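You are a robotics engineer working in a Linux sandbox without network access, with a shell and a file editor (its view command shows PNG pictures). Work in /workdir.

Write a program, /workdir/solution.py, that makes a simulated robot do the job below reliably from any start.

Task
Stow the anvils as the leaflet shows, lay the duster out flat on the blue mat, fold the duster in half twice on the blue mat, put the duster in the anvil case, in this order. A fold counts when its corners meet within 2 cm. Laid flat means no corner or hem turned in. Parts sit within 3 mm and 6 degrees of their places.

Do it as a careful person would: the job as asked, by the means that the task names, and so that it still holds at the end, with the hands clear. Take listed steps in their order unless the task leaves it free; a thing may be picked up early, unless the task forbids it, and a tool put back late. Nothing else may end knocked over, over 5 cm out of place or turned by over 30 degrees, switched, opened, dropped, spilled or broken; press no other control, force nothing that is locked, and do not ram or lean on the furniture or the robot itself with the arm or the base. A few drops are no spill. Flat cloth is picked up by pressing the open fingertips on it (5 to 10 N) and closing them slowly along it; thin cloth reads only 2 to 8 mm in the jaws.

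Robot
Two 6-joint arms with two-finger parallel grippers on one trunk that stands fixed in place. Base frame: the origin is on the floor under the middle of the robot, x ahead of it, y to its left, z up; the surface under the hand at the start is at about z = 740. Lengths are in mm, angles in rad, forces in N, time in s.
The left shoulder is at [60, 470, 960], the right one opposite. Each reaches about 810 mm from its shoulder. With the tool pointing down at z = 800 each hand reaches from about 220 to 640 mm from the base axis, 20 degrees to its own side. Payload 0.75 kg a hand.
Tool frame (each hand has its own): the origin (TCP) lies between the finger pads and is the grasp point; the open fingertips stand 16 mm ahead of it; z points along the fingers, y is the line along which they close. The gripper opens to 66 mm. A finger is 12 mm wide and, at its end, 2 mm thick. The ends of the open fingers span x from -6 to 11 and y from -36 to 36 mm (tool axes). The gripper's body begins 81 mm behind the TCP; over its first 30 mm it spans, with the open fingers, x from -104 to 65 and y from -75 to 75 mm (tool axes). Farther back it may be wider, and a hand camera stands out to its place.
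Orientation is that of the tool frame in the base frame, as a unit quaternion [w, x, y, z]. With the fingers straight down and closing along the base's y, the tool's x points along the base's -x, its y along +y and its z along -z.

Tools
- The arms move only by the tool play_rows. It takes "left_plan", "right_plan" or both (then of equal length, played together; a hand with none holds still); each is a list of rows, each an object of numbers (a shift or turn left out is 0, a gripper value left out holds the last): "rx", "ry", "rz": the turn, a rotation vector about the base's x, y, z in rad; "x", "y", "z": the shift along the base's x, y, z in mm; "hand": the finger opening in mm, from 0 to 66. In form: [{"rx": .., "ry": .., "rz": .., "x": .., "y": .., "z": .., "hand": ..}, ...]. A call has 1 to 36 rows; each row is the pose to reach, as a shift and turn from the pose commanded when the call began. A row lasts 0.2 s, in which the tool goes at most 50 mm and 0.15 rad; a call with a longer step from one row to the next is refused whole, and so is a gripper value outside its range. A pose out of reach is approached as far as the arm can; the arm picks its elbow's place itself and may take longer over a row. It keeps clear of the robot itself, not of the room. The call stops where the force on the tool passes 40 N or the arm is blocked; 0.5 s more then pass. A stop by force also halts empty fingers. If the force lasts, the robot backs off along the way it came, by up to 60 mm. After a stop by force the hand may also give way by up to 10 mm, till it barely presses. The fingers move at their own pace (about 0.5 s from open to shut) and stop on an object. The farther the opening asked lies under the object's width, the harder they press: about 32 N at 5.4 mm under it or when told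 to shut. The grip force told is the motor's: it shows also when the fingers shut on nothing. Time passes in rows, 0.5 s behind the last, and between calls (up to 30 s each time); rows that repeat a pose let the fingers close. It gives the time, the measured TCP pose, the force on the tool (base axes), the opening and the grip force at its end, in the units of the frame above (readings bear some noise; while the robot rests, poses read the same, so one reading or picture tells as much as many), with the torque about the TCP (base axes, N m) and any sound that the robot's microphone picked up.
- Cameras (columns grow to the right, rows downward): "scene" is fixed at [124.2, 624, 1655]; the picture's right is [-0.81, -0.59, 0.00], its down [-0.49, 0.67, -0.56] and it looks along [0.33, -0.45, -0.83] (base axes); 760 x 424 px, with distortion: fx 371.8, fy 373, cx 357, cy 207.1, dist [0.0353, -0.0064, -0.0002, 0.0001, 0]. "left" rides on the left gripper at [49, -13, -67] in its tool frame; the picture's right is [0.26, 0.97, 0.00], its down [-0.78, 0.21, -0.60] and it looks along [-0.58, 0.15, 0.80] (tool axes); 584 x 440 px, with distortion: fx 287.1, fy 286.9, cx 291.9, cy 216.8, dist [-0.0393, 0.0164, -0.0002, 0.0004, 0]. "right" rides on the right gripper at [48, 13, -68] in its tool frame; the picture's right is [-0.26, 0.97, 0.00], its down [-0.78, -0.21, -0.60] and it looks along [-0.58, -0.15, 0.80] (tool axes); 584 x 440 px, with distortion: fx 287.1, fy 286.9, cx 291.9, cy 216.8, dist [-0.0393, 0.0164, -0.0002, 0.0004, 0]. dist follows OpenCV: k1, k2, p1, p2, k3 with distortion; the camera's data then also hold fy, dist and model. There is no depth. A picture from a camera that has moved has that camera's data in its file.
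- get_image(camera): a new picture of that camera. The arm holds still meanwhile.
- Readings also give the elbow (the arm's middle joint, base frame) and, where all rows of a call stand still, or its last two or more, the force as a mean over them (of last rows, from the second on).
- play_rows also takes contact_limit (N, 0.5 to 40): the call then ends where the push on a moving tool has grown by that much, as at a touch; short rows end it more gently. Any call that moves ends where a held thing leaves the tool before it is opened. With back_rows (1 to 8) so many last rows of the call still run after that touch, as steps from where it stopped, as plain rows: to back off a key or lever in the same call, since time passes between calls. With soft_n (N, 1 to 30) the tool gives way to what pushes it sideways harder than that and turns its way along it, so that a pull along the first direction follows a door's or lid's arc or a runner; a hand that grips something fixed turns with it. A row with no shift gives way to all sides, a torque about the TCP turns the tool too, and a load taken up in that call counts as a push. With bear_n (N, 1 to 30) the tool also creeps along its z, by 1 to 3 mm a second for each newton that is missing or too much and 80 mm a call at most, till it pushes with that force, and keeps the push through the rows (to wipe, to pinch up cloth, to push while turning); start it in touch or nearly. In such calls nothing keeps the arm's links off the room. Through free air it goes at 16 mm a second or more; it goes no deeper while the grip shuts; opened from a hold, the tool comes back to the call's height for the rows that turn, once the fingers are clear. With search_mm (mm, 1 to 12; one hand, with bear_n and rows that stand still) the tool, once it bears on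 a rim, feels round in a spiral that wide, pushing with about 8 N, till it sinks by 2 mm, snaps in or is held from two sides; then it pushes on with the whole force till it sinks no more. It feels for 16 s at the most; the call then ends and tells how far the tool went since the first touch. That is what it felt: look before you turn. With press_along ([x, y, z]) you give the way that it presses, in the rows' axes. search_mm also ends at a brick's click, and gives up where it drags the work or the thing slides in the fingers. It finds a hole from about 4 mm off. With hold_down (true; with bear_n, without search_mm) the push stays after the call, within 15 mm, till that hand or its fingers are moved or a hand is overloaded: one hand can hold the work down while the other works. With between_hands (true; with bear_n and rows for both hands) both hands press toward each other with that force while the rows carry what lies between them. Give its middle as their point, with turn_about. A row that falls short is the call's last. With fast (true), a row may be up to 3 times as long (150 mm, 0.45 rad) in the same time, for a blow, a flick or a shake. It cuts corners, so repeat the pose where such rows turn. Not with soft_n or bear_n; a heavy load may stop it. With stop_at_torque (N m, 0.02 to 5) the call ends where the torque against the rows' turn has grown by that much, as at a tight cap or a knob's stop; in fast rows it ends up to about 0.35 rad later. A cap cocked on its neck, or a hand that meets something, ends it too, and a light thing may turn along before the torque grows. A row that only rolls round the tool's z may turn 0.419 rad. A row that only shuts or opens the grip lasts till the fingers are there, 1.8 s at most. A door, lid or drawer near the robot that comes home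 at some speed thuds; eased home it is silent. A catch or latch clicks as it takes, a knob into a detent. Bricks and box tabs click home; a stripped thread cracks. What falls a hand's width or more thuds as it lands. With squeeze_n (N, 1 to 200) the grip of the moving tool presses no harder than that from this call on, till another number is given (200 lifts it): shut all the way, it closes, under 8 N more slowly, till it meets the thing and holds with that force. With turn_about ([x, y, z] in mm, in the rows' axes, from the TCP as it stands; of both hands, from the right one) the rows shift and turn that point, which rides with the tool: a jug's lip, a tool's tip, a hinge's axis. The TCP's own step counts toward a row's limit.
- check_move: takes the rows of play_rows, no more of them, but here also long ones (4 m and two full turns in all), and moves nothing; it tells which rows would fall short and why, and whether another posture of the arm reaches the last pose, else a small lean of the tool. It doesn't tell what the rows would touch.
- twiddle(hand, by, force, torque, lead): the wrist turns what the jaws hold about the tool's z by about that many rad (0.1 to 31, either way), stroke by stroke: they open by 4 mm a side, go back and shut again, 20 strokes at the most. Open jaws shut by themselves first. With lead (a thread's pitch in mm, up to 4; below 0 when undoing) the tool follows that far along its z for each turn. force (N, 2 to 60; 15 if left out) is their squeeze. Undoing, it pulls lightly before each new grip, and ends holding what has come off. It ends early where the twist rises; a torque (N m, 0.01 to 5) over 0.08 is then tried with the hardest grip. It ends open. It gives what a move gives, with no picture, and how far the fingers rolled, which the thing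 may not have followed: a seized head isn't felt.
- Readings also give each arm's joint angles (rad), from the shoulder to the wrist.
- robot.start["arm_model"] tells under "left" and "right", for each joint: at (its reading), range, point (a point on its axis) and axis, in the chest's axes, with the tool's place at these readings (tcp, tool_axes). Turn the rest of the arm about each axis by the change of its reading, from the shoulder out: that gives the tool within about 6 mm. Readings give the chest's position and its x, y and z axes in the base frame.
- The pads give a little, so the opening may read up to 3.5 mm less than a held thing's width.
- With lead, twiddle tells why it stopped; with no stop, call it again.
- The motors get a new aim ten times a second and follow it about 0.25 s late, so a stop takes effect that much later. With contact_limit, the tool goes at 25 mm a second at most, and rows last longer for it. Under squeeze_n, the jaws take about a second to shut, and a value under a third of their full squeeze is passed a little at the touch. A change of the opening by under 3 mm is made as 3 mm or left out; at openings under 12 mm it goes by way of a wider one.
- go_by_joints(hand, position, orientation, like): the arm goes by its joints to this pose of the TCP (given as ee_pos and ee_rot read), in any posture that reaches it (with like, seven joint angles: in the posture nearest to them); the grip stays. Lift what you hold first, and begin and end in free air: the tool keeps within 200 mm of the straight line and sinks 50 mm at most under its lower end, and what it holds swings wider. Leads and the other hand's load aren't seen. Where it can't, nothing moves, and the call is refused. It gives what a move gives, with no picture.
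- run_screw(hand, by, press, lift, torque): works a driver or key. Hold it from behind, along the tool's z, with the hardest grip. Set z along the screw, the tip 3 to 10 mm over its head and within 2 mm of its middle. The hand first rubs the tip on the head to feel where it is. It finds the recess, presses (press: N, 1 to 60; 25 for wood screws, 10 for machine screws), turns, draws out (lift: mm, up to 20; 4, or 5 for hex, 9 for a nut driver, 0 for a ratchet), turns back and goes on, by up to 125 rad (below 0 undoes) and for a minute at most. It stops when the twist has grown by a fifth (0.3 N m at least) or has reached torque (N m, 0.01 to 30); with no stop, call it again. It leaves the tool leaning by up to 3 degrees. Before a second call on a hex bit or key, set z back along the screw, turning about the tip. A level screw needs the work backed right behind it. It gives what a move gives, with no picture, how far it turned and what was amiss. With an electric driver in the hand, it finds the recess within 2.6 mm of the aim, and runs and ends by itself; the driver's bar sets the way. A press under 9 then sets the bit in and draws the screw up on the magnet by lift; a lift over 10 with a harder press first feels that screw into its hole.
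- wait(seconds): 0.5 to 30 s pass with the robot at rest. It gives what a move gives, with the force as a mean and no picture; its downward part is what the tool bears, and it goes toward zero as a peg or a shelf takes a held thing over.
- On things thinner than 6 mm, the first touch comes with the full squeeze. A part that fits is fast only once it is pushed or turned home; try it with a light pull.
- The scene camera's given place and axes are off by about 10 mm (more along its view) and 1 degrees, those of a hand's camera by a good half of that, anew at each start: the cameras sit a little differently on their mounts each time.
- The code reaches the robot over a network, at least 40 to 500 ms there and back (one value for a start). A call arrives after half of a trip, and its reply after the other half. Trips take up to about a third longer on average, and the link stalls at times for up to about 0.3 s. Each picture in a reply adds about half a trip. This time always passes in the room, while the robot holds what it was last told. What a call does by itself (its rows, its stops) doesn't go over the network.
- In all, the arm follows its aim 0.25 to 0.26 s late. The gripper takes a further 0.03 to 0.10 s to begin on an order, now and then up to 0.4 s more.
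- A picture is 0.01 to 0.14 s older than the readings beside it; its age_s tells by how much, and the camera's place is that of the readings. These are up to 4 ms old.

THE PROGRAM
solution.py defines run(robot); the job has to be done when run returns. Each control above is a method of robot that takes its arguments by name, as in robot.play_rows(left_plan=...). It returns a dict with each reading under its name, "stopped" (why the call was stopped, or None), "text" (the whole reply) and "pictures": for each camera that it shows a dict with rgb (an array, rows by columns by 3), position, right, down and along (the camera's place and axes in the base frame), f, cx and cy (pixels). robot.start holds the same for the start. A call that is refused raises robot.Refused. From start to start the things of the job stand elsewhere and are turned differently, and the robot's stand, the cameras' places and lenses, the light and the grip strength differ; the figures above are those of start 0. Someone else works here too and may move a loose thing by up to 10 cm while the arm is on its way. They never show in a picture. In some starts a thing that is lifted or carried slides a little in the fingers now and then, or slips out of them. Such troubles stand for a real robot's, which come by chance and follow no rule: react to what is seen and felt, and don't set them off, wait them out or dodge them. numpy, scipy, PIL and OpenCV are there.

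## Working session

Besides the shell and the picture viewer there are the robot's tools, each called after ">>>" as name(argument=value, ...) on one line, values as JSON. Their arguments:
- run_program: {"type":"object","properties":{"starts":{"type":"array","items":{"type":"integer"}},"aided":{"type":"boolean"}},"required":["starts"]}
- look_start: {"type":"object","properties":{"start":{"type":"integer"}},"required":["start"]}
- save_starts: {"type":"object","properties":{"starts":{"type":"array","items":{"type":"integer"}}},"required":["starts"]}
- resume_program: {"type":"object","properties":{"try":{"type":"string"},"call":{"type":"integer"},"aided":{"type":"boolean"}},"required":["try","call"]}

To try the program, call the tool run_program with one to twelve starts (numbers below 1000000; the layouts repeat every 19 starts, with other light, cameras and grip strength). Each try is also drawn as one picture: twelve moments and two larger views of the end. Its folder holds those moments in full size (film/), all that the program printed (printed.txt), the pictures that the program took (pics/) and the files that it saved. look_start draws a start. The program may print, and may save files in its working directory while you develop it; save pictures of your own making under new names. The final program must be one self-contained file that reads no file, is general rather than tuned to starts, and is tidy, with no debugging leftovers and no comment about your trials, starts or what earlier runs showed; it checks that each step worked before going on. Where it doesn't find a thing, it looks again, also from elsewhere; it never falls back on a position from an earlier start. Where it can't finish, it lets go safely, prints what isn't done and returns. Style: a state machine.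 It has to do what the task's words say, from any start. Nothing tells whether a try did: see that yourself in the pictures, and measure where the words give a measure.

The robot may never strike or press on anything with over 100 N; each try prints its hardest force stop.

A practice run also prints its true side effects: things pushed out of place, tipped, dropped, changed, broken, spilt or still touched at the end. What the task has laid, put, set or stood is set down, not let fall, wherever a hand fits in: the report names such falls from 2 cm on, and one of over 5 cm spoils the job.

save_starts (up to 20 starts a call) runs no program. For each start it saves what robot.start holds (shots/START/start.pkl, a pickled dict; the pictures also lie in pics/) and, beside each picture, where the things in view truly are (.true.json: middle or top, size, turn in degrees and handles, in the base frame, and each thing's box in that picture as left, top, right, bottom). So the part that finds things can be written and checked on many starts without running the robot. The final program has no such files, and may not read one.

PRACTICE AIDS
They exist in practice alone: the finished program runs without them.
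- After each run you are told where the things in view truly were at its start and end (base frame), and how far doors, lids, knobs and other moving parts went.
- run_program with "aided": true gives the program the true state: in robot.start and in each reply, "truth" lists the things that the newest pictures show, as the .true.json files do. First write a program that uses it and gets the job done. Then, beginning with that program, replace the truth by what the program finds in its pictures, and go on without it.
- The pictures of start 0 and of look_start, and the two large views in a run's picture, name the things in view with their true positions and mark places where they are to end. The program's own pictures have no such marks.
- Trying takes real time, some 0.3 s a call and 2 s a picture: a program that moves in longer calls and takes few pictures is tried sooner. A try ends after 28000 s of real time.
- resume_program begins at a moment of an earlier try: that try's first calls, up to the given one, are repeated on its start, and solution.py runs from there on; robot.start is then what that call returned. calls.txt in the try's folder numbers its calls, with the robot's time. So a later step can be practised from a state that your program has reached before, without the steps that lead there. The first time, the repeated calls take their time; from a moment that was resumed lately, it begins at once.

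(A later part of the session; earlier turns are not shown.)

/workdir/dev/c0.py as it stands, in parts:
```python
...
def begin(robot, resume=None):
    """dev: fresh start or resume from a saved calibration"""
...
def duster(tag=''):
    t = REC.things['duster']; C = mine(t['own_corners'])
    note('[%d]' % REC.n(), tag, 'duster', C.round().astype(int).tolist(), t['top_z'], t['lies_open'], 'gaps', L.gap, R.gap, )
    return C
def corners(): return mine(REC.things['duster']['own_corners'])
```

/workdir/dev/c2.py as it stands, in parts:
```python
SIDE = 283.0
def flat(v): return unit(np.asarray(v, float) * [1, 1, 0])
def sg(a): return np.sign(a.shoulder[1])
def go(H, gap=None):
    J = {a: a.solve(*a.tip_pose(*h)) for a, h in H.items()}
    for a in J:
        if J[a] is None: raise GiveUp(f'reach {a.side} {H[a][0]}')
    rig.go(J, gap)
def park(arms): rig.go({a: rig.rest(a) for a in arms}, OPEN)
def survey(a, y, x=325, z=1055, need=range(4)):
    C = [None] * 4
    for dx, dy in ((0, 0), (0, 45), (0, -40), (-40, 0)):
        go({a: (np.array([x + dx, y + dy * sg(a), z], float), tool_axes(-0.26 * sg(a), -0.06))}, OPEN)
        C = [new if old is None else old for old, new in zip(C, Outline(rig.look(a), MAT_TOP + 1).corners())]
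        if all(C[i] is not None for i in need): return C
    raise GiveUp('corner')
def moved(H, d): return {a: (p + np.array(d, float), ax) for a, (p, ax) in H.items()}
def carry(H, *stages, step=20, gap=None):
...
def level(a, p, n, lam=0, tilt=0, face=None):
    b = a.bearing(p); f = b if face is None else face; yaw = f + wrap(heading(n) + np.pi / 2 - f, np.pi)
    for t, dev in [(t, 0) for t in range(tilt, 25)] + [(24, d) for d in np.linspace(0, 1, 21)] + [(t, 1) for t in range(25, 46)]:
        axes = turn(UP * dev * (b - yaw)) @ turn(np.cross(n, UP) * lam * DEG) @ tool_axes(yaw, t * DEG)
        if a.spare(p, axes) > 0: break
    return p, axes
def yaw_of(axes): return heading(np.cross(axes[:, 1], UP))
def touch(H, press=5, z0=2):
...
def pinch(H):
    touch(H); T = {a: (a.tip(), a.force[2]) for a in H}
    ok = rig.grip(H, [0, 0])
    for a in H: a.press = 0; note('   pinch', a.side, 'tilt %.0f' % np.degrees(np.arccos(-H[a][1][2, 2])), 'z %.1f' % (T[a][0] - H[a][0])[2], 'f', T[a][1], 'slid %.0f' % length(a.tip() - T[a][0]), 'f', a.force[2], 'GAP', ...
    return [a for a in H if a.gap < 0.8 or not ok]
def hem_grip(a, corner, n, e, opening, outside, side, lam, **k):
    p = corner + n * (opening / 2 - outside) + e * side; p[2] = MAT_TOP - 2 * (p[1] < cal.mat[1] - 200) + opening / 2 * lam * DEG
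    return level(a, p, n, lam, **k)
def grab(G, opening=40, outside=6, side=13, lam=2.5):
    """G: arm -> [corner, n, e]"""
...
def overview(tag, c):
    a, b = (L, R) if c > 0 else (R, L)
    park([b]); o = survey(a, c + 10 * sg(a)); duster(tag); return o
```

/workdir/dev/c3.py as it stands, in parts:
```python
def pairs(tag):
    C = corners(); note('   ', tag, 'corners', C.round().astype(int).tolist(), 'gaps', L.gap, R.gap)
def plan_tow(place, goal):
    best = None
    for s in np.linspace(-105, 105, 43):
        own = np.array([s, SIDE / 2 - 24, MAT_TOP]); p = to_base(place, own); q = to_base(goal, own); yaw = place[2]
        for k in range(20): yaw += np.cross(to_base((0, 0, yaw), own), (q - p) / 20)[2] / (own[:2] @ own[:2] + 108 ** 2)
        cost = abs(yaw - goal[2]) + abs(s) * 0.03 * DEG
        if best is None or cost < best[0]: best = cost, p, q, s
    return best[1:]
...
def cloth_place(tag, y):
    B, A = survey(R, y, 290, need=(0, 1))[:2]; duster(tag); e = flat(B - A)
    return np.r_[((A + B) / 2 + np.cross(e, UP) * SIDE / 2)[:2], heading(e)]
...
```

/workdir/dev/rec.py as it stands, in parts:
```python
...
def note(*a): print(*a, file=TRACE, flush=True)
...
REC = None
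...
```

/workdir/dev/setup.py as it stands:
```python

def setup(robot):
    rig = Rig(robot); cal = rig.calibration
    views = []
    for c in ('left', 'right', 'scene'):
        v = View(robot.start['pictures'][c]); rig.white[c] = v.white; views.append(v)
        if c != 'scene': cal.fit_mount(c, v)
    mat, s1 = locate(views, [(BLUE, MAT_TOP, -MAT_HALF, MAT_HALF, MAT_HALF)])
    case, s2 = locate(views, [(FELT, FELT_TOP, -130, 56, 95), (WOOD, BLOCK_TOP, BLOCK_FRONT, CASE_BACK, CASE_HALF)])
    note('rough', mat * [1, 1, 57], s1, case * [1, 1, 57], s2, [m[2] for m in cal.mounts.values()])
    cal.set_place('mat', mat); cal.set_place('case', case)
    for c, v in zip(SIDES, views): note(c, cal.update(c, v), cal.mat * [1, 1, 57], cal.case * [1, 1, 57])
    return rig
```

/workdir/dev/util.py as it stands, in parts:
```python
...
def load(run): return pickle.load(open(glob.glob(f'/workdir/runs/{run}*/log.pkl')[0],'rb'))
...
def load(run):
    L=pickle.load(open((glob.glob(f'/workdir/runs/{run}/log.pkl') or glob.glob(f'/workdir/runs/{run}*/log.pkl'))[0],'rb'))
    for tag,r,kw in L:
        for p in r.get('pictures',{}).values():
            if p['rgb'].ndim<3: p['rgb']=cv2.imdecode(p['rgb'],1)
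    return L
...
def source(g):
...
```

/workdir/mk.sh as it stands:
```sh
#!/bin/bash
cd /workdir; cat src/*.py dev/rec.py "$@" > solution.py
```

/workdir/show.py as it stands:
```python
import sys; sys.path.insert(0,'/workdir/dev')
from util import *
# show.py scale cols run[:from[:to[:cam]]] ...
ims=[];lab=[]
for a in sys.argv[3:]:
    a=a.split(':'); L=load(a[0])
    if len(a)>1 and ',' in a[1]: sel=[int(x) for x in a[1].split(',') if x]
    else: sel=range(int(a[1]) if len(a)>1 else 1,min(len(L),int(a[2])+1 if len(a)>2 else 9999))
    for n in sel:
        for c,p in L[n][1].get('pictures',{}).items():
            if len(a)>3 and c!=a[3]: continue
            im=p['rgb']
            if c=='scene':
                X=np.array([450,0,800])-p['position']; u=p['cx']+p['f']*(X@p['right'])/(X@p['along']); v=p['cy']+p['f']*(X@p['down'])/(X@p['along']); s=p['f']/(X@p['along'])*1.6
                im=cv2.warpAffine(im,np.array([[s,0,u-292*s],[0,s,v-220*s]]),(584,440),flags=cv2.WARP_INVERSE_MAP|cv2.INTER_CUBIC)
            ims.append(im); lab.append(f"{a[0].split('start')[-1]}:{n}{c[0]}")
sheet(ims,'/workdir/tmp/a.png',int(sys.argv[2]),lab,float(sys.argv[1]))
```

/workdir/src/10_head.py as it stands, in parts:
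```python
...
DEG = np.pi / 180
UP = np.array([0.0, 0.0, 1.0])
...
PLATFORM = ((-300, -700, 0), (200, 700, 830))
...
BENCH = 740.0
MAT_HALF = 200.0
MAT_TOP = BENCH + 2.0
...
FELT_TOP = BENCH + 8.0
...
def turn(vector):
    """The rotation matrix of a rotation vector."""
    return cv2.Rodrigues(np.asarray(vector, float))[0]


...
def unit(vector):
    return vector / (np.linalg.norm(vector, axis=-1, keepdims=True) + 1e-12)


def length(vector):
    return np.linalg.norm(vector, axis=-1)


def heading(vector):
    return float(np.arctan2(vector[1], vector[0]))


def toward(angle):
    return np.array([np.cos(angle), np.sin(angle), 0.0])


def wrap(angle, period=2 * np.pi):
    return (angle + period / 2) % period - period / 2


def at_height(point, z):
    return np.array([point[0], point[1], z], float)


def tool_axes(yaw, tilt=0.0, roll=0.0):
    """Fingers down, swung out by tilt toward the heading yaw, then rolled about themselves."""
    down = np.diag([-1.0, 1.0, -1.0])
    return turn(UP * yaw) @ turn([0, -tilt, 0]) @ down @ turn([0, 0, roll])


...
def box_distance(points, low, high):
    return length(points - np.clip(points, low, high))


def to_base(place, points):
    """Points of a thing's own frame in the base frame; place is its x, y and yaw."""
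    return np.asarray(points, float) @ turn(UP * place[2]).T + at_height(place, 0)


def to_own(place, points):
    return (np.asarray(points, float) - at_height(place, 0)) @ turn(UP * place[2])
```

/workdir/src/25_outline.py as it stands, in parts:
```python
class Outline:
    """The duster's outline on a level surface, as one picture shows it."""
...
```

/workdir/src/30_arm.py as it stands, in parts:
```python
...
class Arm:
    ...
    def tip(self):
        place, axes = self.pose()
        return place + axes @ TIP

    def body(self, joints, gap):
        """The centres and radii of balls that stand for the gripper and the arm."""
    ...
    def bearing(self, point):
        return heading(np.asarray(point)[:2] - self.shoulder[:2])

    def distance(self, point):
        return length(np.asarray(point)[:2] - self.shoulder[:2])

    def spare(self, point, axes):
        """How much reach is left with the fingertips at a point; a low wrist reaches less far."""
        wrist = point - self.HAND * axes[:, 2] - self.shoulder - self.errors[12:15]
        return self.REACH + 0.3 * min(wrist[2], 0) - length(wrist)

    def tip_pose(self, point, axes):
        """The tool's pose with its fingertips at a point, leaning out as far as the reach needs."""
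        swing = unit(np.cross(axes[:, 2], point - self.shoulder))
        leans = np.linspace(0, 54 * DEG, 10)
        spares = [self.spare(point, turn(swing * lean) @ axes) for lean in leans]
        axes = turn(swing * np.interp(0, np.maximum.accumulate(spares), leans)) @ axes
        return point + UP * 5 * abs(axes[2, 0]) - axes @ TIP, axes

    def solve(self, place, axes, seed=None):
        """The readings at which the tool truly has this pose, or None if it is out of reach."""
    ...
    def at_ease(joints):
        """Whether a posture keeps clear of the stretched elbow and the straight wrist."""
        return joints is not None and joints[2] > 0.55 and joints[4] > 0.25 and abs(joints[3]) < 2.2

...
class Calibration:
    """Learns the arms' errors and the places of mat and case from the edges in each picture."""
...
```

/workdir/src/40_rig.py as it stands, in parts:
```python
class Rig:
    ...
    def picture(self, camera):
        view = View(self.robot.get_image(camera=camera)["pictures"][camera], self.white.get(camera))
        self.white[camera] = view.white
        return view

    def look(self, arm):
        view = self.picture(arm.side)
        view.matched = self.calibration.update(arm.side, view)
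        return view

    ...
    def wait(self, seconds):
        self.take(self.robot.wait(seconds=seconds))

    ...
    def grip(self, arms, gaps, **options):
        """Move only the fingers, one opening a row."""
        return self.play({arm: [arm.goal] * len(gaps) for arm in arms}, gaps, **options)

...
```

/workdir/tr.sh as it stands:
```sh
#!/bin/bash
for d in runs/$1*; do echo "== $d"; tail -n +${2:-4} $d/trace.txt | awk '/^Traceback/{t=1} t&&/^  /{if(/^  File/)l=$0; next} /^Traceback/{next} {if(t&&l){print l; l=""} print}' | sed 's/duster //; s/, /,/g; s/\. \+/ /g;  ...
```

```bash
cd /workdir; ./tr.sh 026 1; python show.py 0.8 3 026_start13:10
```

```text
== runs/026_start13
[8] fold 1 [[337,-178,745],[341,-176,743],[349,106,745],[358,104,746]] 759.0 0.51 gaps 65.9 65.9
 hem [337.7 -35.1 743 ] [478 -32.5 743 ]
 hem [337.9 -35.1 743 ]
 pinch left tilt 20 z 2.7 f 8.5 slid 4 f 9.7 GAP 4.0
 pinch right tilt 4 z 2.1 f 12.4 slid 2 f 6.7 GAP 2.7
 pinched corners [[338,-159,745],[338,-159,743],[348,96,744],[365,95,745]] gaps 4.0 2.7
 [20] CLOSE {'arms': 7}
 hanging 21 corners [[332,-55,762],[335,-54,761],[355,-17,756],[362,-13,767]] gaps 3.6 2.3
 [22] CLOSE {'arms': 8}
 [24] CLOSE {'arms': 1}
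 [24] play_rows ['right hand out of reach,approached as far as the arm can: row 8 (row 8: the arm would meet the other arm; short by 5.0 mm and 0.0 rad)']
 File "solution.py",line 857,in call
<run_path>.GiveUp: arms meet
```

View /workdir/tmp/a.png

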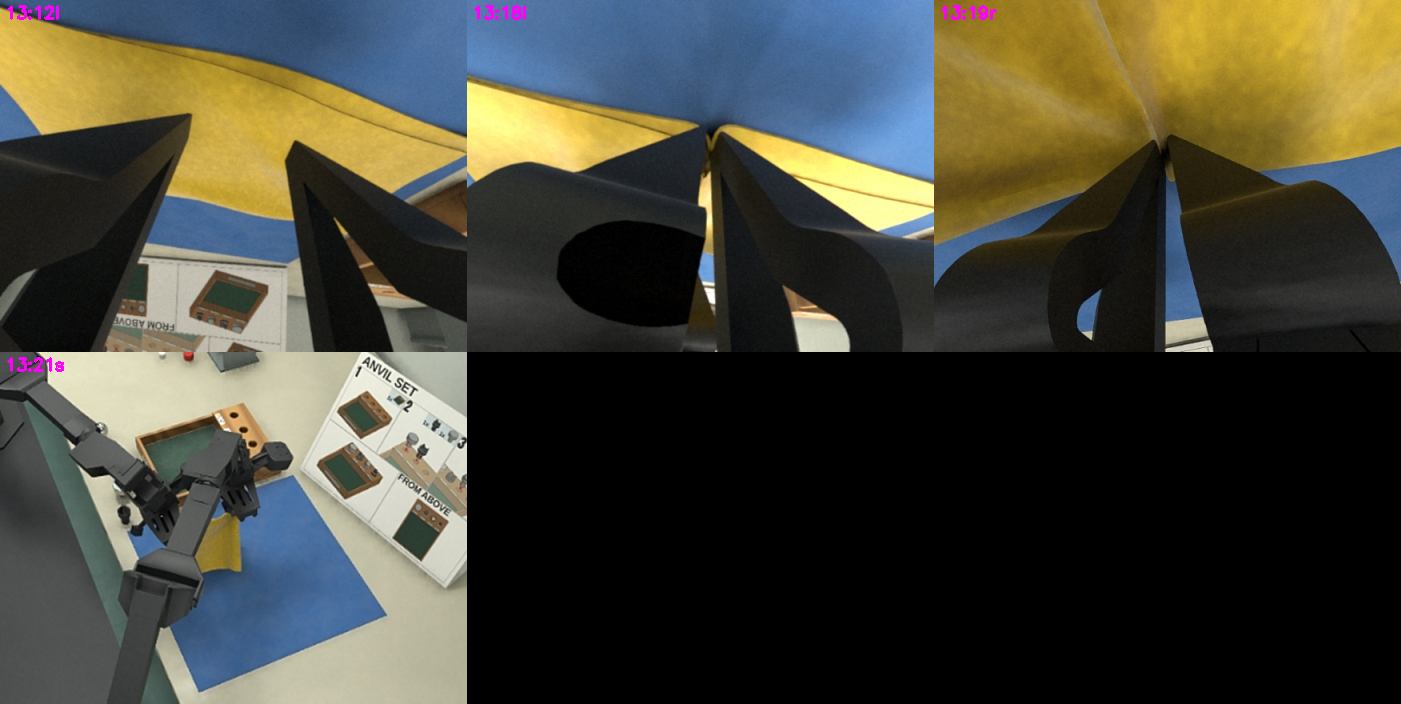

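```bash
cd /workdir; cat > tmp/post.py <<'EOF'
import sys; sys.path.insert(0,'/workdir/dev')
from util import *
source(globals())
st=pickle.load(open('shots/0/start.pkl','rb')); cal=Calibration(st); L,R=cal.arms['left'],cal.arms['right']
print(L.limits.T)
def obst(P,r,yc):
    O=to_own((525,yc+320,0),P)
    return (box_distance(P,*PLATFORM)-r).min(), min((box_distance(O,lo,hi)-r).min() for lo,hi in (((-138,-104,0),(-130,104,776)),((-138,-104,0),(138,-96,776)),((58,-104,0),(138,104,780)),((82,-92,0),(118,95,812))))
for yc in (-125,-25,75):
  for phi in (0,20,40,60,90,120,140,160,180):   # heading from the left hand to the right hand is -phi
    u=toward(-phi*DEG); ext=141*abs(u[0])+70*abs(u[1]); exx=141*abs(u[1])+70*abs(u[0]); best=[]
    for cy in np.linspace(yc-185+ext,yc+185-ext,5):
      for cx in (300+exx,340+exx):
        c=np.array([cx,cy,742.]); B={}
        for a,s in ((L,-1),(R,1)):
            p=c+s*u*61; B[a]=[]
            for flip in (0,1):
                for t in (0,10,20,30):
                    ax=tool_axes(heading(-s*u),t*DEG,flip*np.pi)
                    if a.spare(p,ax)<0: continue
                    q=a.solve(*a.tip_pose(p,ax))
                    if not a.at_ease(q): continue
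                    P,r=a.body(q,40); B[a].append((flip,t,P,r,min(obst(P,r,yc))))
        for l in B[L]:
            for r in B[R]:
                g=(cdist(l[2],r[2])-l[3][:,None]-r[3]).min(); best.append((round(min(g,l[4]+10,r[4]+10)),round(g),round(min(l[4],r[4])),int(cx),int(cy),l[:2],r[:2]))
    best.sort(reverse=True); print(yc,phi,best[:1],[b for b in best if b[5][1]<=20 and b[6][1]<=20][:1])
EOF
python tmp/post.py
```

```text
[[-3.1 -1.8  0.  -3.1 -1.8 -3.1]
 [ 3.1  1.2  3.1  3.1  2.2  3.1]]
-125 0 [(25, 32, 15, 370, -81, (0, 20), (1, 10))] [(25, 32, 15, 370, -81, (0, 20), (1, 10))]
-125 20 [(57, 71, 47, 414, -96, (0, 30), (1, 20))] [(44, 44, 59, 414, -96, (0, 20), (1, 20))]
-125 40 [(88, 88, 90, 444, -125, (0, 30), (1, 30))] [(59, 59, 69, 444, -109, (1, 20), (1, 20))]
-125 60 [(88, 88, 89, 457, -151, (0, 30), (1, 30))] [(48, 59, 38, 457, -71, (1, 20), (1, 20))]
-125 90 [(68, 88, 58, 441, -125, (0, 30), (1, 30))] [(56, 59, 46, 481, -67, (1, 20), (1, 20))]
-125 120 [] []
-125 140 [] []
-125 160 [] []
-125 180 [] []
-25 0 [(46, 46, 42, 410, -69, (0, 30), (1, 0))] [(29, 29, 55, 410, -69, (0, 20), (1, 0))]
-25 20 [(52, 52, 47, 414, -39, (0, 30), (1, 0))] [(29, 29, 59, 414, -39, (0, 20), (1, 0))]
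-25 40 [(62, 62, 54, 444, -56, (1, 30), (1, 10))] [(44, 44, 69, 444, -56, (1, 20), (1, 10))]
-25 60 [(88, 88, 115, 497, -78, (0, 30), (1, 30))] [(59, 59, 93, 457, -78, (1, 20), (1, 20))]
-25 90 [(88, 88, 110, 481, -82, (0, 30), (1, 30))] [(59, 59, 81, 441, -82, (1, 20), (1, 20))]
-25 120 [(61, 61, 53, 457, 1, (0, 20), (1, 30))] [(46, 59, 36, 457, 1, (1, 20), (1, 20))]
-25 140 [] []
-25 160 [] []
-25 180 [(25, 29, 15, 370, 19, (1, 0), (0, 20))] [(25, 29, 15, 370, 19, (1, 0), (0, 20))]
75 0 [] []
75 20 [] []
75 40 [] []
75 60 [] []
75 90 [(92, 92, 111, 481, -39, (1, 30), (1, 30))] [(59, 59, 131, 441, -39, (1, 20), (1, 20))]
75 120 [(88, 88, 115, 457, 21, (0, 30), (1, 30))] [(59, 59, 92, 457, 21, (1, 20), (1, 20))]
75 140 [(71, 71, 77, 444, 75, (1, 20), (0, 30))] [(59, 59, 69, 444, 75, (1, 20), (1, 20))]
75 160 [(57, 71, 47, 414, 103, (1, 20), (0, 30))] [(44, 44, 59, 414, 103, (1, 20), (0, 20))]
75 180 [(46, 46, 42, 410, 75, (1, 0), (0, 30))] [(28, 28, 55, 410, 53, (1, 0), (0, 20))]
```

```bash
cd /workdir; cat > dev/c5.py <<'EOF'
def edge_at(o, p, n):
    d = o.points - p; near = abs(d @ np.cross(n, UP)) < 8
    return p + n * (d[near] @ n).min()
def lay_out(c):
    park([L]); goal = np.array([445, c, 0]); y = cal.mat[1] - 200; edge = y
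    for k in range(4):
        place = cloth_place('tow %d' % k, y); p, q, s = plan_tow(place, goal); note('   plan', place * [1, 1, 57.3], p, q, s)
        if length(place[:2] - goal[:2]) < 12 and abs(place[2]) < 6 * DEG: break
        if p[1] < edge + 12:
            n = toward(place[2] + np.pi / 2); p = to_base(place, (0, SIDE / 2 - 16, BENCH)); p -= n * max(0, p[1] - edge + 12) / n[1]
            H = {R: level(R, p, toward(place[2]), 0, face=np.pi / 2)}; go(moved(H, UP * 50), 36); pinch(H)
            d = flat(q - p) * 80
            H = carry(H, moved(H, UP * 24), moved(H, UP * 24 + d * 0.8), moved(H, UP * 12 + d), step=12); H = moved(H, -10 * UP)
            touch(H, 3); rig.grip(H, [44, 44]); R.press = 0; carry(H, moved(H, UP * 50)); y += 60
            continue
        a = L if L.distance(p) < 700 else R
        q = q + unit(q - p) * 7
        if a is R:
            while R.distance(q) > 590: q = q + unit(p - q) * 3
        yaw = heading(q - p) if a is R else -np.pi / 2; yaw = (yaw + a.bearing(p)) / 2
        ax = tool_axes(yaw, (-6 if a is R else 6) * DEG); H = {a: (p, ax)}
        if a is L: park([R])
        go(moved(H, UP * 50), 0); touch(H, VAR['press']); note('   touch', a.side, a.force, a.tip() - H[a][0], a.press)
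        H = carry(H, {a: (q, ax)}, step=14); note('      ', a.force, a.tip() - q)
        a.press = 0; carry(H, moved(H, UP * 50))
        if a is L: park([L])
        y = min(q[1] - 60, -20)
def fold_line(P, Q, w=(1, 1)):
    P, Q, w = np.array(P), np.array(Q), np.array(w, float); mid = w @ (P + Q) / 2 / w.sum(); best = None
    for a in heading((Q - P).sum(0)) + np.linspace(-0.1, 0.1, 81):
        n = toward(a); cost = w @ length(P - 2 * np.outer((P - mid) @ n, n) - Q) ** 2
        if best is None or cost < best[0]: best = cost, n
    return mid, best[1]
def drape(H, start, way):
    """hang at start, sweep along way"""
    a, b = H; mid = (H[a][0] + H[b][0]) / 2; T = turn(UP * wrap(heading(way) + np.pi / 2 - heading(H[a][0] - H[b][0]), np.pi))
    def at(d, z): return {a: (at_height(start + way * d + T @ (p - mid), MAT_TOP + z), T @ ax) for a, (p, ax) in H.items()}
    G = carry(H, moved(H, UP * 140), at(0, 146)); rig.wait(1); pairs('hanging %d' % REC.n())
    G = carry(G, at(8, 115), at(45, 70), at(100, 28), at(130, 9), step=12)
    rig.grip(G, [40]); return carry(G, moved(G, UP * 60))
def fold_once(c):
    FL, NL, NR, FR = overview('flat', c); near, far = (R, L) if c > 0 else (L, R)
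    mid, n = fold_line([FR, NR], [FL, NL]); e = np.cross(n, UP); o = VAR['o1']
    H = {near: level(near, at_height(mid - 122 * e, MAT_TOP), n, 0, tilt=8, face=0), far: level(far, at_height(mid + 124 * e, MAT_TOP), n, 0, face=0)}
    go(moved(H, UP * 60), o); pinch(H)
    drape(H, np.array([445, 0.8 * c - 72, 0]), toward(np.pi / 2)); C = corners(); note('   MISS', C[0] - C[3], C[1] - C[2])
def fold_twice(c):
    FL, NL, NR, FR = overview('fold 1', c); o = Outline(rig.look(L if c > 0 else R), MAT_TOP + 2); o2 = VAR['o2']
    mid, n = fold_line([NR, NL], [FR, FL], (2, 1)); e = np.cross(UP, n)
    hem = edge_at(o, mid, e); crease = edge_at(o, mid, -e)
    def grips(): return {R: level(R, at_height(hem + VAR['in'] * e, MAT_TOP), n, 0, tilt=22, face=np.pi / 2), L: level(L, at_height(crease - 13 * e, MAT_TOP + 1), n, 0, tilt=-20, face=np.pi / 2)}
    go(moved(grips(), UP * 40), o2); hem = edge_at(Outline(rig.look(R), MAT_TOP + 1), hem, e); note('   hem look', REC.n())
    H = grips(); pinch(H); pairs('pinched')
    drape(H, np.array([480, mid[1], 0]), toward(np.pi)); C = corners(); note('   MISS', *(C[:3] - C[3]), 'max %.0f' % cdist(C, C).max())
def transfer(c):
    park([R]); FL, NL, NR, FR = survey(L, c + 20, 330, 930, ()); duster('fold 2'); o = Outline(rig.look(L), MAT_TOP + 4)
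    e = flat(NL - NR); n = np.cross(e, UP); crease = edge_at(o, (NL + NR) / 2, n); op, out, lam = VAR['tr']
    H = {L: hem_grip(L, crease, n, e, op, out, 0, lam, tilt=0, face=-np.pi / 2)}; go(moved(H, UP * 50), op); pinch(H); pairs('pinched')
    ax = H[L][1]; ax = turn(UP * wrap(-np.pi / 2 - yaw_of(ax), np.pi)) @ ax
    def at(x, z): return {L: (to_base(cal.case, (x, 0, FELT_TOP + z)), ax)}
    H = carry(H, moved(H, UP * 70 + n * 30), moved(H, UP * 140 + n * 90), moved(H, UP * 190 + n * 100)); rig.picture('scene'); pairs('hanging %d' % REC.n())
    H = carry(H, at(25, 184)); rig.wait(1)
    H = carry(H, at(30, 135), at(24, 110), at(-10, 68), at(-62, 30), at(-90, 11), step=12); pairs('down')
    rig.grip(H, [26]); carry(H, moved(H, UP * 70)); survey(L, cal.case[1], 400, 930, ()); C = duster('in case'); note('   max %.0f' % cdist(C, C).max())
EOF
cat > dev/e16.py <<'EOF'
def main(robot):
    global VAR
    begin(robot, globals().get('RESUME')); yc = cal.mat[1]; c = np.sign(yc) * np.clip(abs(yc), 60, 95)
    VAR = {'press': 3, 'o1': 36, 'in': 9, 'o2': 38, 'tr': (50, 6, 4.5)}; note(VAR)
    lay_out(c); fold_once(c); fold_twice(c); transfer(c)
EOF
sed -i 's/for t, dev in \[(t, 0) for t in range(tilt, 25)\] + \[(24, d) for d in np.linspace(0, 1, 21)\] + \[(t, 1) for t in range(25, 46)\]/for t, dev in [(t, 0) for t in range(tilt, 35)] + [(34, d) for d in np.linspace(0, 1, 21)] + [(t, 1) for t in range(35, 46)]/' dev/c2.py
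./mk.sh dev/setup.py dev/c0.py dev/c2.py dev/c3.py dev/c5.py dev/e16.py
```

```text
(no output)
```

>>> run_program(starts=[1,13,3,8], aided=true)

```text
start 1: the program ran to its end; ended at 148 s after 73 calls; force stops 0; side effects: ac cloth is still touched; picture: runs/027_start1/film.png
truly, at the start (base frame, mm): flat anvil middle [389.0, 484.0, 760.0], turned -168.0 degrees; vee anvil middle [293.0, 381.0, 763.0], turned -87.0 degrees; ball anvil middle [297.0, 320.0, 765.0], turned -93.0 degrees; spot anvil middle [302.0, 257.0, 767.0], turned 33.0 degrees; duster middle [490.0, -375.0, 734.0], its own corners [[356.0, -469.0, 668.0], [636.0, -471.0, 688.0], [619.0, -232.0, 741.0], [338.0, -255.0, 741.0]], 86% lying open; blue mat top [485.0, -25.0, 742.0], turned -90.0 degrees; anvil case top [488.0, 295.0, 748.0], turned -90.0 degrees; anvil case middle [525.0, 295.0, 760.0], turned -90.0 degrees; brass test panel middle [697.0, 630.0, 810.0], turned -90.0 degrees; red terminal nut middle [620.0, 645.0, 751.0], turned 90.0 degrees
truly, at the end (base frame, mm): flat anvil middle [389.0, 484.0, 760.0], turned -168.0 degrees; vee anvil middle [293.0, 381.0, 763.0], turned -87.0 degrees; ball anvil middle [297.0, 320.0, 765.0], turned -93.0 degrees; spot anvil middle [302.0, 257.0, 767.0], turned 33.0 degrees; duster middle [457.0, -90.0, 751.0], its own corners [[436.0, -241.0, 743.0], [517.0, -214.0, 747.0], [538.0, -82.0, 756.0], [396.0, -97.0, 743.0]], 45% lying open; blue mat top [485.0, -25.0, 742.0], turned -90.0 degrees; anvil case top [488.0, 295.0, 748.0], turned -90.0 degrees; anvil case middle [525.0, 295.0, 760.0], turned -90.0 degrees
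: a pose is out of the left arm's reach

start 13: the program ran to its end; ended at 105 s after 45 calls; force stops 0; side effects: none; picture: runs/027_start13/film.png
truly, at the start (base frame, mm): flat anvil middle [312.0, 223.0, 760.0], turned -93.0 degrees; vee anvil middle [310.0, 330.0, 763.0], turned 54.0 degrees; ball anvil middle [324.0, 406.0, 765.0], turned -50.0 degrees; spot anvil middle [292.0, 152.0, 767.0], turned -79.0 degrees; duster middle [540.0, -427.0, 734.0], its own corners [[354.0, -520.0, 733.0], [618.0, -519.0, 637.0], [718.0, -351.0, 741.0], [452.0, -257.0, 745.0]], 88% lying open; blue mat top [485.0, -75.0, 742.0], turned -90.0 degrees; anvil case top [488.0, 245.0, 748.0], turned -90.0 degrees; anvil case middle [525.0, 245.0, 760.0], turned -90.0 degrees
truly, at the end (base frame, mm): flat anvil middle [312.0, 223.0, 760.0], turned -93.0 degrees; vee anvil middle [310.0, 330.0, 763.0], turned 54.0 degrees; ball anvil middle [324.0, 406.0, 765.0], turned -50.0 degrees; spot anvil middle [292.0, 152.0, 767.0], turned -79.0 degrees; duster middle [436.0, 0.0, 748.0], its own corners [[301.0, -133.0, 743.0], [556.0, -117.0, 744.0], [520.0, -30.0, 743.0], [378.0, 37.0, 751.0]], 65% lying open; blue mat top [485.0, -75.0, 742.0], turned -90.0 degrees; anvil case top [488.0, 245.0, 748.0], turned -90.0 degrees; anvil case middle [525.0, 245.0, 760.0], turned -90.0 degrees
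iveUp: the arms are in each other's way

start 3: the program ran to its end; ended at 112 s after 59 calls; force stops 0; side effects: none; picture: runs/027_start3/film.png
truly, at the start (base frame, mm): flat anvil middle [303.0, 350.0, 760.0], turned -96.0 degrees; vee anvil middle [337.0, 555.0, 763.0], turned -157.0 degrees; ball anvil middle [510.0, 568.0, 765.0], turned 74.0 degrees; spot anvil middle [321.0, 433.0, 767.0], turned -15.0 degrees; duster middle [546.0, -207.0, 741.0], its own corners [[472.0, -396.0, 723.0], [729.0, -286.0, 742.0], [618.0, -25.0, 743.0], [361.0, -139.0, 741.0]], 100% lying open; blue mat top [485.0, 75.0, 742.0], turned -90.0 degrees; anvil case top [488.0, 395.0, 748.0], turned -90.0 degrees; anvil case middle [525.0, 395.0, 760.0], turned -90.0 degrees
truly, at the end (base frame, mm): flat anvil middle [303.0, 350.0, 760.0], turned -96.0 degrees; vee anvil middle [337.0, 555.0, 763.0], turned -157.0 degrees; ball anvil middle [510.0, 568.0, 765.0], turned 74.0 degrees; spot anvil middle [321.0, 433.0, 767.0], turned -15.0 degrees; duster middle [509.0, -155.0, 742.0], its own corners [[436.0, -346.0, 741.0], [689.0, -235.0, 742.0], [582.0, 22.0, 743.0], [329.0, -90.0, 743.0]], 100% lying open; blue mat top [485.0, 75.0, 742.0], turned -90.0 degrees; anvil case top [488.0, 395.0, 748.0], turned -90.0 degrees
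eUp('corner')
<run_path>.GiveUp: corner

start 8: the simulator could not run this start; take another
```

```bash
cd /workdir; ./tr.sh 027 5; python top.py 380 1 4 027:flat,fold_1,fold_2,in_case
```

```text
== runs/027_start1
[13] tow 0 [[356,-473,668],[636,-475,688],[619,-236,741],[338,-259,741]] 745.0 0.86 gaps 66.1 66.1
 plan [488.4 -389.5 4 ] [465.2 -273.3 742 ] [430 57.5 742 ] -15.0
 pinch right tilt 0 z 2.4 f 9.4 slid 1 f 8.4 GAP 2.7
[25] tow 1 [[342,-452,741],[623,-431,742],[576,-231,743],[366,-233,743]] 768.0 0.91 gaps 66.1 65.7
 plan [483.6 -347.6 1.1] [466.4 -230.4 742 ] [430 57.5 742 ] -15.0
 pinch right tilt 0 z 3.5 f 7.6 slid 1 f 7.7 GAP 2.3
[35] tow 2 [[397,-388,741],[568,-366,742],[563,-205,743],[383,-204,743]] 771.0 0.67 gaps 66.1 66.1
 plan [479.8 -305.1 2.6] [459.5 -188.4 742 ] [430 57.5 742 ] -15.0
 touch right [-5.6 -3.7 7.8] [-1.1 -1.9 2.8] 2
 [-6 -8.4 1.9] [-0 1.5 3.1]
[41] tow 3 [[448,-249,743],[501,-230,743],[540,-87,756],[394,-105,745]] 777.0 0.49 gaps 66.1 66.1
 plan [483.3 -151.6 31.7] [349.2 -96.4 742 ] [360 57.5 742 ] -85.0
 touch left [-7.2 14.3 8.7] [-0.2 1.9 2.8] 2
 [5.4 -10.7 -3.7] [-2.6 -3.4 1.5]
[50] flat [[446,-248,743],[501,-230,743],[540,-87,756],[394,-104,744]] 777.0 0.49 gaps 65.7 66.1
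 [51] CLOSE {'arms': 6}
 pinch left tilt 43 z 5.0 f 9.7 slid 13 f 8.4 GAP 0.0
 pinch right tilt 26 z 3.1 f 9.9 slid 6 f 9.0 GAP 0.0
 [59] CLOSE {'arms': -6}
 hanging 60 corners [[446,-248,743],[501,-230,743],[540,-87,756],[394,-104,744]] gaps 0.0 0.0
 MISS [51.7 -144.1 -1 ] [-39.3 -142.9 -13 ]
[66] fold 1 [[446,-248,743],[501,-230,743],[540,-87,756],[394,-104,744]] 777.0 0.49 gaps 66.1 66.1
 hem look 69
 pinch right tilt 22 z 3.1 f 7.9 slid 1 f 8.2 GAP 0.0
 pinch left tilt 20 z 5.2 f 7.8 slid 2 f 8.7 GAP 2.3
 pinched corners [[437,-244,743],[518,-217,747],[539,-85,756],[397,-100,743]] gaps 2.3 0.0
 File "solution.py",line 796,in follow
<run_path>.GiveUp: a pose is out of the left arm's reach

== runs/027_start13
[13] tow 0 [[352,-521,733],[616,-520,637],[716,-352,741],[451,-258,745]] 745.0 0.88 gaps 65.9 65.9
 plan [536.7 -440.3 -19.9] [543.9 -317.9 742 ] [410 41.2 742 ] -35.0
 pinch right tilt 0 z 3.2 f 8.7 slid 2 f 9.1 GAP 2.1
[22] tow 1 [[379,-485,741],[661,-509,742],[663,-280,743],[448,-209,743]] 765.0 0.9 gaps 65.9 65.9
 plan [531.3 -374.2 -12.4] [522.4 -251.9 742 ] [410 41.2 742 ] -35.0
 touch right [-3.4 -1 7.3] [-0.8 -1.4 2.9] 2
 [-2.1 -5.8 4.8] [9.7 -4.7 3.1]
[28] tow 2 [[356,-294,741],[631,-262,744],[547,-124,743],[424,-101,743]] 766.0 0.84 gaps 65.9 65.7
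 plan [494.4 -219.6 2.6] [449 -104.1 742 ] [405 41.2 742 ] -40.0
 touch left [4.6 -7.2 8.6] [0.1 -1.6 5.4] 2
 [9.8 -13.2 -2.9] [-0.8 -4.5 3.5]
[36] tow 3 [[283,-135,743],[552,-157,744],[513,-39,743],[380,31,747]] 765.0 0.73 gaps 65.7 65.7
 plan [436.6 -108.6 -4.2] [495.1 4.9 742 ] [495 41.2 742 ] 50.0
 touch left [0.9 -2.1 6.1] [-1.5 -1.3 4.4] 2
 [13.6 -14 -3 ] [-4.3 -6.5 4.3]
[45] flat [[301,-134,743],[556,-118,744],[520,-31,743],[378,36,751]] 771.0 0.65 gaps 65.7 65.7
 File "solution.py",line 774,in go
<run_path>.GiveUp: the arms are in each other's way

== runs/027_start3
[13] tow 0 [[467,-398,723],[724,-288,742],[613,-27,743],[356,-141,741]] 744.0 1.0 gaps 66.1 66.1
 plan [539.5 -215.3 23.2] [461.2 -121 742 ] [410 190.4 742 ] -35.0
 pinch right tilt 0 z 3.0 f 9.4 slid 2 f 7.5 GAP 0.0
[24] tow 1 [[466,-398,716],[717,-280,742],[592,-32,743],[347,-148,741]] 754.0 1.0 gaps 66.1 66.1
 plan [528.3 -220.9 24.4] [452.4 -126.3 742 ] [415 190.4 742 ] -30.0
 pinch right tilt 0 z 2.5 f 8.8 slid 3 f 7.4 GAP 0.0
[34] tow 2 [[466,-397,711],[714,-277,742],[576,-33,743],[343,-154,741]] 761.0 1.0 gaps 66.1 65.8
 plan [522.8 -220.3 26.6] [447.9 -126.4 742 ] [420 190.4 742 ] -25.0
 pinch right tilt 0 z 3.9 f 8.5 slid 2 f 7.8 GAP 0.0
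[46] tow 3 [[463,-396,714],[710,-274,742],[572,-31,743],[342,-151,741]] 763.0 0.99 gaps 66.1 66.1
 plan [585.8 -187.1 28 ] [482 -109.2 742 ] [390 190.4 742 ] -55.0
 touch right [-4.1 -3 7.4] [-0.6 -1.8 3.3] 2
 [3.6 -0.3 7.2] [9.4 -6.6 3 ]
 File "solution.py",line 965,in survey
<run_path>.GiveUp: corner

== runs/027_start8
[13] tow 0 [[448,-573,667],[716,-553,742],[635,-282,743],[367,-368,741]] 745.0 0.96 gaps 66.0 66.0
 plan [541.3 -461.1 17 ] [482.9 -356.1 742 ] [420 22.5 742 ] -25.0
 pinch right tilt 0 z 3.1 f 8.4 slid 0 f 7.2 GAP 2.0
[22] tow 1 [[412,-547,741],[684,-474,742],[600,-202,743],[354,-270,743]] 756.0 1.0 gaps 66.0 65.6
 plan [513.2 -374.7 14.9] [458.8 -267.6 742 ] [420 22.5 742 ] -25.0
 touch right [0.6 0.1 6.5] [-1.2 -2.5 2.7] 2
 [-9.7 -14.9 5.1] [6.4 -3.8 2.6]
[28] tow 2 [[323,-277,743],[603,-270,744],[525,-127,743],[327,7,743]] 766.0 0.91 gaps 66.0 66.0
 plan [421.1 -172.5 -18.2] [519.5 -81.1 742 ] [510 22.5 742 ] 65.0Traceback (most recent call last):
  File "/workdir/top.py", line 9, in <module>
    d=d.split('/')[-1]; L=load(d); X=extra(d); keys=[k for k in X if isinstance(k,int)]
                          ~~~~^^^
  File "/workdir/dev/util.py", line 21, in load
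    L=pickle.load(open((glob.glob(f'/workdir/runs/{run}/log.pkl') or glob.glob(f'/workdir/runs/{run}*/log.pkl'))[0],'rb'))
                       ~~~~~~~~~~~~~~~~~~~~~~~~~~~~~~~~~~~~~~~~~~~~~~~~~~~~~~~~~~~~~~~~~~~~~~~~~~~~~~~~~~~~~~~~~^^^
IndexError: list index out of range
```

View /workdir/tmp/a.png

```text
The path /workdir/tmp/a.png does not exist. Please provide a valid path.
```

```bash
cd /workdir; rm -r runs/027_start8; python show.py 0.7 4 027_start1:25,35,41 027_start13:22,28,45 027_start3:24,46
```

```text
(no output)
```

View /workdir/tmp/a.png

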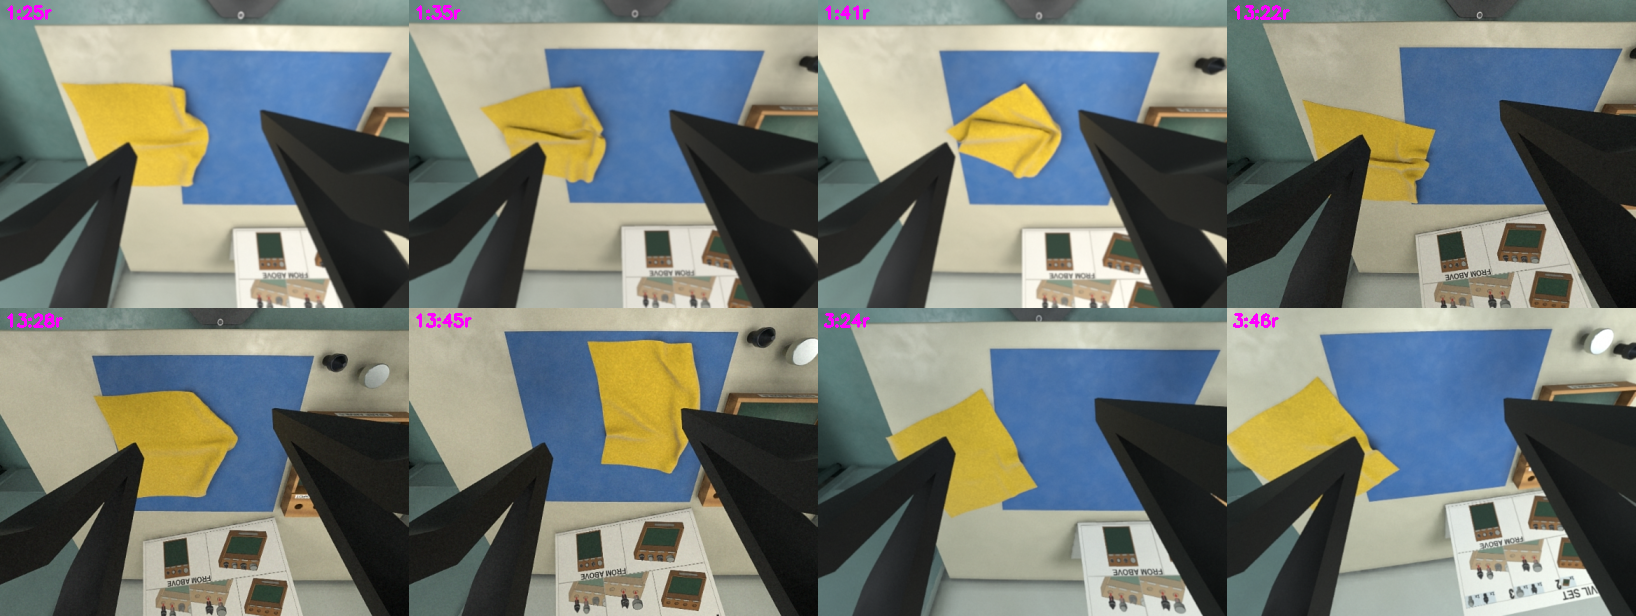

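```bash
cd /workdir; cat > dev/c6.py <<'EOF'
def depth(p): return MAT_HALF - abs(to_own(cal.mat, p)[..., :2]).max(axis=-1)
def plan_tow(place, goal):
    best = (1e9,); limit = max(abs(place[2]) + 10 * DEG, 15 * DEG)
    for quarter in range(4):
        for inset in (24, 8):
            for s in np.linspace(-1, 1, 41) * (SIDE / 2 - inset - 3):
                own = to_base((0, 0, quarter * np.pi / 2), (s, SIDE / 2 - inset, 0)); p = to_base(place, own); way = to_base(goal, own) - p; full = length(way); way = way / full
                if depth(p) < 7 or unit(p - at_height(place, 0)) @ way < (0.3 if full > 40 else -0.1): continue
                for a in (L, R):
                    yaw, done = place[2], 0
                    if a.distance(p) > 700: continue
                    while done < full and abs(yaw) < limit and a.distance(p + way * (done + 5)) < max(590, a.distance(p + way * done)):
                        r = to_base((0, 0, yaw), own); yaw += 5 * (r[0] * way[1] - r[1] * way[0]) / (own @ own + 108 ** 2); done += 5
                    if done < min(full, 40): continue
                    q = p + way * done; cost = 0.4 * length(q - to_base((*goal[:2], yaw), own)) + 300 * abs(yaw - goal[2]) + 0.6 * (24 - inset) + 0.02 * abs(s)
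                    if cost < best[0]: best = cost, a, at_height(p, MAT_TOP), at_height(q, MAT_TOP), (quarter, inset, round(s), round(yaw / DEG))
    return best[1:]
def lay_out(c):
    park([L]); goal = np.array([447, c, 0]); y = cal.mat[1] - 200
    for k in range(7):
        B, A = survey(R, y, 290, need=(0, 1))[:2]; duster('tow %d' % k); e = flat(B - A); n = np.cross(e, UP)
        place = np.r_[((A + B) / 2 + n * SIDE / 2)[:2], heading(e)]
        if length(place[:2] - goal[:2]) < 13 and abs(place[2]) < 5 * DEG: break
        plan = plan_tow(place, goal); note('   plan', place * [1, 1, 57.3], *plan[1:])
        if not plan:
            H = grab({R: [A, n, e] if A[1] > B[1] else [B, n, -e]}, side=VAR['dside']); far = 42 - depth(A if A[1] > B[1] else B)
            H = carry(H, moved(H, (0, 5, 14)), moved(H, (0, far + 10, 16)), step=10)
            rig.grip(H, [56]); carry(H, moved(H, UP * 60)); continue
        a, p, q, _ = plan; q = q + unit(q - p) * 5
        ax = tool_axes(a.bearing(p) - 0.3 * sg(a), (-6 if a.distance(q) > a.distance(p) else 6) * DEG); H = {a: (p, ax)}
        if a is L: park([R])
        go(moved(H, UP * 50), 0); touch(H, VAR['press'])
        H = carry(H, {a: (q, ax)}, step=14); note('      ', a.side, a.force, a.tip() - q)
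        a.press = 0; carry(H, moved(H, UP * 50))
        if a is L: park([L])
        y = min(q[1] - 60, -20)
EOF
./mk.sh dev/setup.py dev/c0.py dev/c2.py dev/c3.py dev/c5.py dev/c6.py dev/e16.py
```

```text
(no output)
```

>>> run_program(starts=[1,17,3,8], aided=true)

```text
start 1: the program ran to its end; ended at 18 s after 13 calls; force stops 0; side effects: none; picture: runs/028_start1/film.png
truly, at the start (base frame, mm): flat anvil middle [389.0, 484.0, 760.0], turned -168.0 degrees; vee anvil middle [293.0, 381.0, 763.0], turned -87.0 degrees; ball anvil middle [297.0, 320.0, 765.0], turned -93.0 degrees; spot anvil middle [302.0, 257.0, 767.0], turned 33.0 degrees; duster middle [490.0, -375.0, 734.0], its own corners [[356.0, -469.0, 668.0], [636.0, -471.0, 688.0], [619.0, -232.0, 741.0], [338.0, -255.0, 741.0]], 86% lying open; blue mat top [485.0, -25.0, 742.0], turned -90.0 degrees; anvil case top [488.0, 295.0, 748.0], turned -90.0 degrees; anvil case middle [525.0, 295.0, 760.0], turned -90.0 degrees; brass test panel middle [697.0, 630.0, 810.0], turned -90.0 degrees; red terminal nut middle [620.0, 645.0, 751.0], turned 90.0 degrees
truly, at the end (base frame, mm): flat anvil middle [389.0, 484.0, 760.0], turned -168.0 degrees; vee anvil middle [293.0, 381.0, 763.0], turned -87.0 degrees; ball anvil middle [297.0, 320.0, 765.0], turned -93.0 degrees; spot anvil middle [302.0, 257.0, 767.0], turned 33.0 degrees; duster middle [490.0, -375.0, 734.0], its own corners [[356.0, -469.0, 668.0], [636.0, -471.0, 688.0], [619.0, -232.0, 741.0], [338.0, -255.0, 741.0]], 86% lying open; blue mat top [485.0, -25.0, 742.0], turned -90.0 degrees; anvil case top [488.0, 295.0, 748.0], turned -90.0 degrees; anvil case middle [525.0, 295.0, 760.0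], turned -90.0 degrees
         ~~~^^^^^^^^^
KeyError: 'dside'

start 17: the program ran to its end; ended at 21 s after 13 calls; force stops 0; side effects: none; picture: runs/028_start17/film.png
truly, at the start (base frame, mm): flat anvil middle [307.0, 267.0, 760.0], turned -108.0 degrees; vee anvil middle [317.0, 395.0, 763.0], turned 34.0 degrees; ball anvil middle [460.0, 499.0, 765.0], turned -53.0 degrees; spot anvil middle [298.0, 194.0, 767.0], turned 86.0 degrees; duster middle [494.0, -379.0, 733.0], its own corners [[318.0, -471.0, 713.0], [590.0, -468.0, 644.0], [664.0, -286.0, 741.0], [390.0, -219.0, 744.0]], 86% lying open; blue mat top [485.0, -25.0, 742.0], turned -90.0 degrees; anvil case top [488.0, 295.0, 748.0], turned -90.0 degrees; anvil case middle [525.0, 295.0, 760.0], turned -90.0 degrees
truly, at the end (base frame, mm): flat anvil middle [307.0, 267.0, 760.0], turned -108.0 degrees; vee anvil middle [317.0, 395.0, 763.0], turned 34.0 degrees; ball anvil middle [460.0, 499.0, 765.0], turned -53.0 degrees; spot anvil middle [298.0, 194.0, 767.0], turned 86.0 degrees; duster middle [494.0, -379.0, 733.0], its own corners [[318.0, -471.0, 713.0], [590.0, -468.0, 644.0], [664.0, -286.0, 741.0], [390.0, -219.0, 744.0]], 86% lying open; blue mat top [485.0, -25.0, 742.0], turned -90.0 degrees; anvil case top [488.0, 295.0, 748.0], turned -90.0 degrees; anvil case middle [525.0, 295.0, 760.0], turned -90.0 degrees
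         ~~~^^^^^^^^^
KeyError: 'dside'

start 3: the program ran to its end; ended at 195 s after 85 calls; force stops 0; side effects: none; picture: runs/028_start3/film.png
truly, at the start (base frame, mm): flat anvil middle [303.0, 350.0, 760.0], turned -96.0 degrees; vee anvil middle [337.0, 555.0, 763.0], turned -157.0 degrees; ball anvil middle [510.0, 568.0, 765.0], turned 74.0 degrees; spot anvil middle [321.0, 433.0, 767.0], turned -15.0 degrees; duster middle [546.0, -207.0, 741.0], its own corners [[472.0, -396.0, 723.0], [729.0, -286.0, 742.0], [618.0, -25.0, 743.0], [361.0, -139.0, 741.0]], 100% lying open; blue mat top [485.0, 75.0, 742.0], turned -90.0 degrees; anvil case top [488.0, 395.0, 748.0], turned -90.0 degrees; anvil case middle [525.0, 395.0, 760.0], turned -90.0 degrees
truly, at the end (base frame, mm): flat anvil middle [303.0, 350.0, 760.0], turned -96.0 degrees; vee anvil middle [337.0, 555.0, 763.0], turned -157.0 degrees; ball anvil middle [510.0, 568.0, 765.0], turned 74.0 degrees; spot anvil middle [321.0, 433.0, 767.0], turned -15.0 degrees; duster middle [470.0, 402.0, 756.0], its own corners [[525.0, 323.0, 750.0], [542.0, 352.0, 751.0], [560.0, 354.0, 749.0], [540.0, 346.0, 750.0]], 29% lying open; blue mat top [485.0, 75.0, 742.0], turned -90.0 degrees; anvil case top [488.0, 395.0, 748.0], turned -90.0 degrees; anvil case middle [525.0, 395.0, 760.0], turned -90.0 degrees; leaflet middle [821.0, 306.0, 873.0], turned -88.0 degrees

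start 8: the program ran to its end; ended at 172 s after 73 calls; force stops 0; side effects: none; picture: runs/028_start8/film.png
truly, at the start (base frame, mm): flat anvil middle [300.0, 152.0, 760.0], turned -82.0 degrees; vee anvil middle [372.0, 379.0, 763.0], turned -30.0 degrees; ball anvil middle [335.0, 251.0, 765.0], turned 136.0 degrees; spot anvil middle [295.0, 94.0, 767.0], turned 74.0 degrees; duster middle [537.0, -457.0, 738.0], its own corners [[441.0, -576.0, 667.0], [709.0, -558.0, 742.0], [630.0, -286.0, 743.0], [361.0, -370.0, 741.0]], 96% lying open; blue mat top [485.0, -125.0, 742.0], turned -90.0 degrees; anvil case top [488.0, 195.0, 748.0], turned -90.0 degrees; anvil case middle [525.0, 195.0, 760.0], turned -90.0 degrees
truly, at the end (base frame, mm): flat anvil middle [300.0, 152.0, 760.0], turned -82.0 degrees; vee anvil middle [372.0, 379.0, 763.0], turned -30.0 degrees; ball anvil middle [335.0, 251.0, 765.0], turned 136.0 degrees; spot anvil middle [295.0, 94.0, 767.0], turned 74.0 degrees; duster middle [501.0, 204.0, 763.0], its own corners [[469.0, 182.0, 750.0], [526.0, 138.0, 749.0], [569.0, 105.0, 749.0], [531.0, 195.0, 755.0]], 28% lying open; blue mat top [485.0, -125.0, 742.0], turned -90.0 degrees; anvil case top [488.0, 195.0, 748.0], turned -90.0 degrees; anvil case middle [525.0, 195.0, 760.0], turned -90.0 degrees
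```

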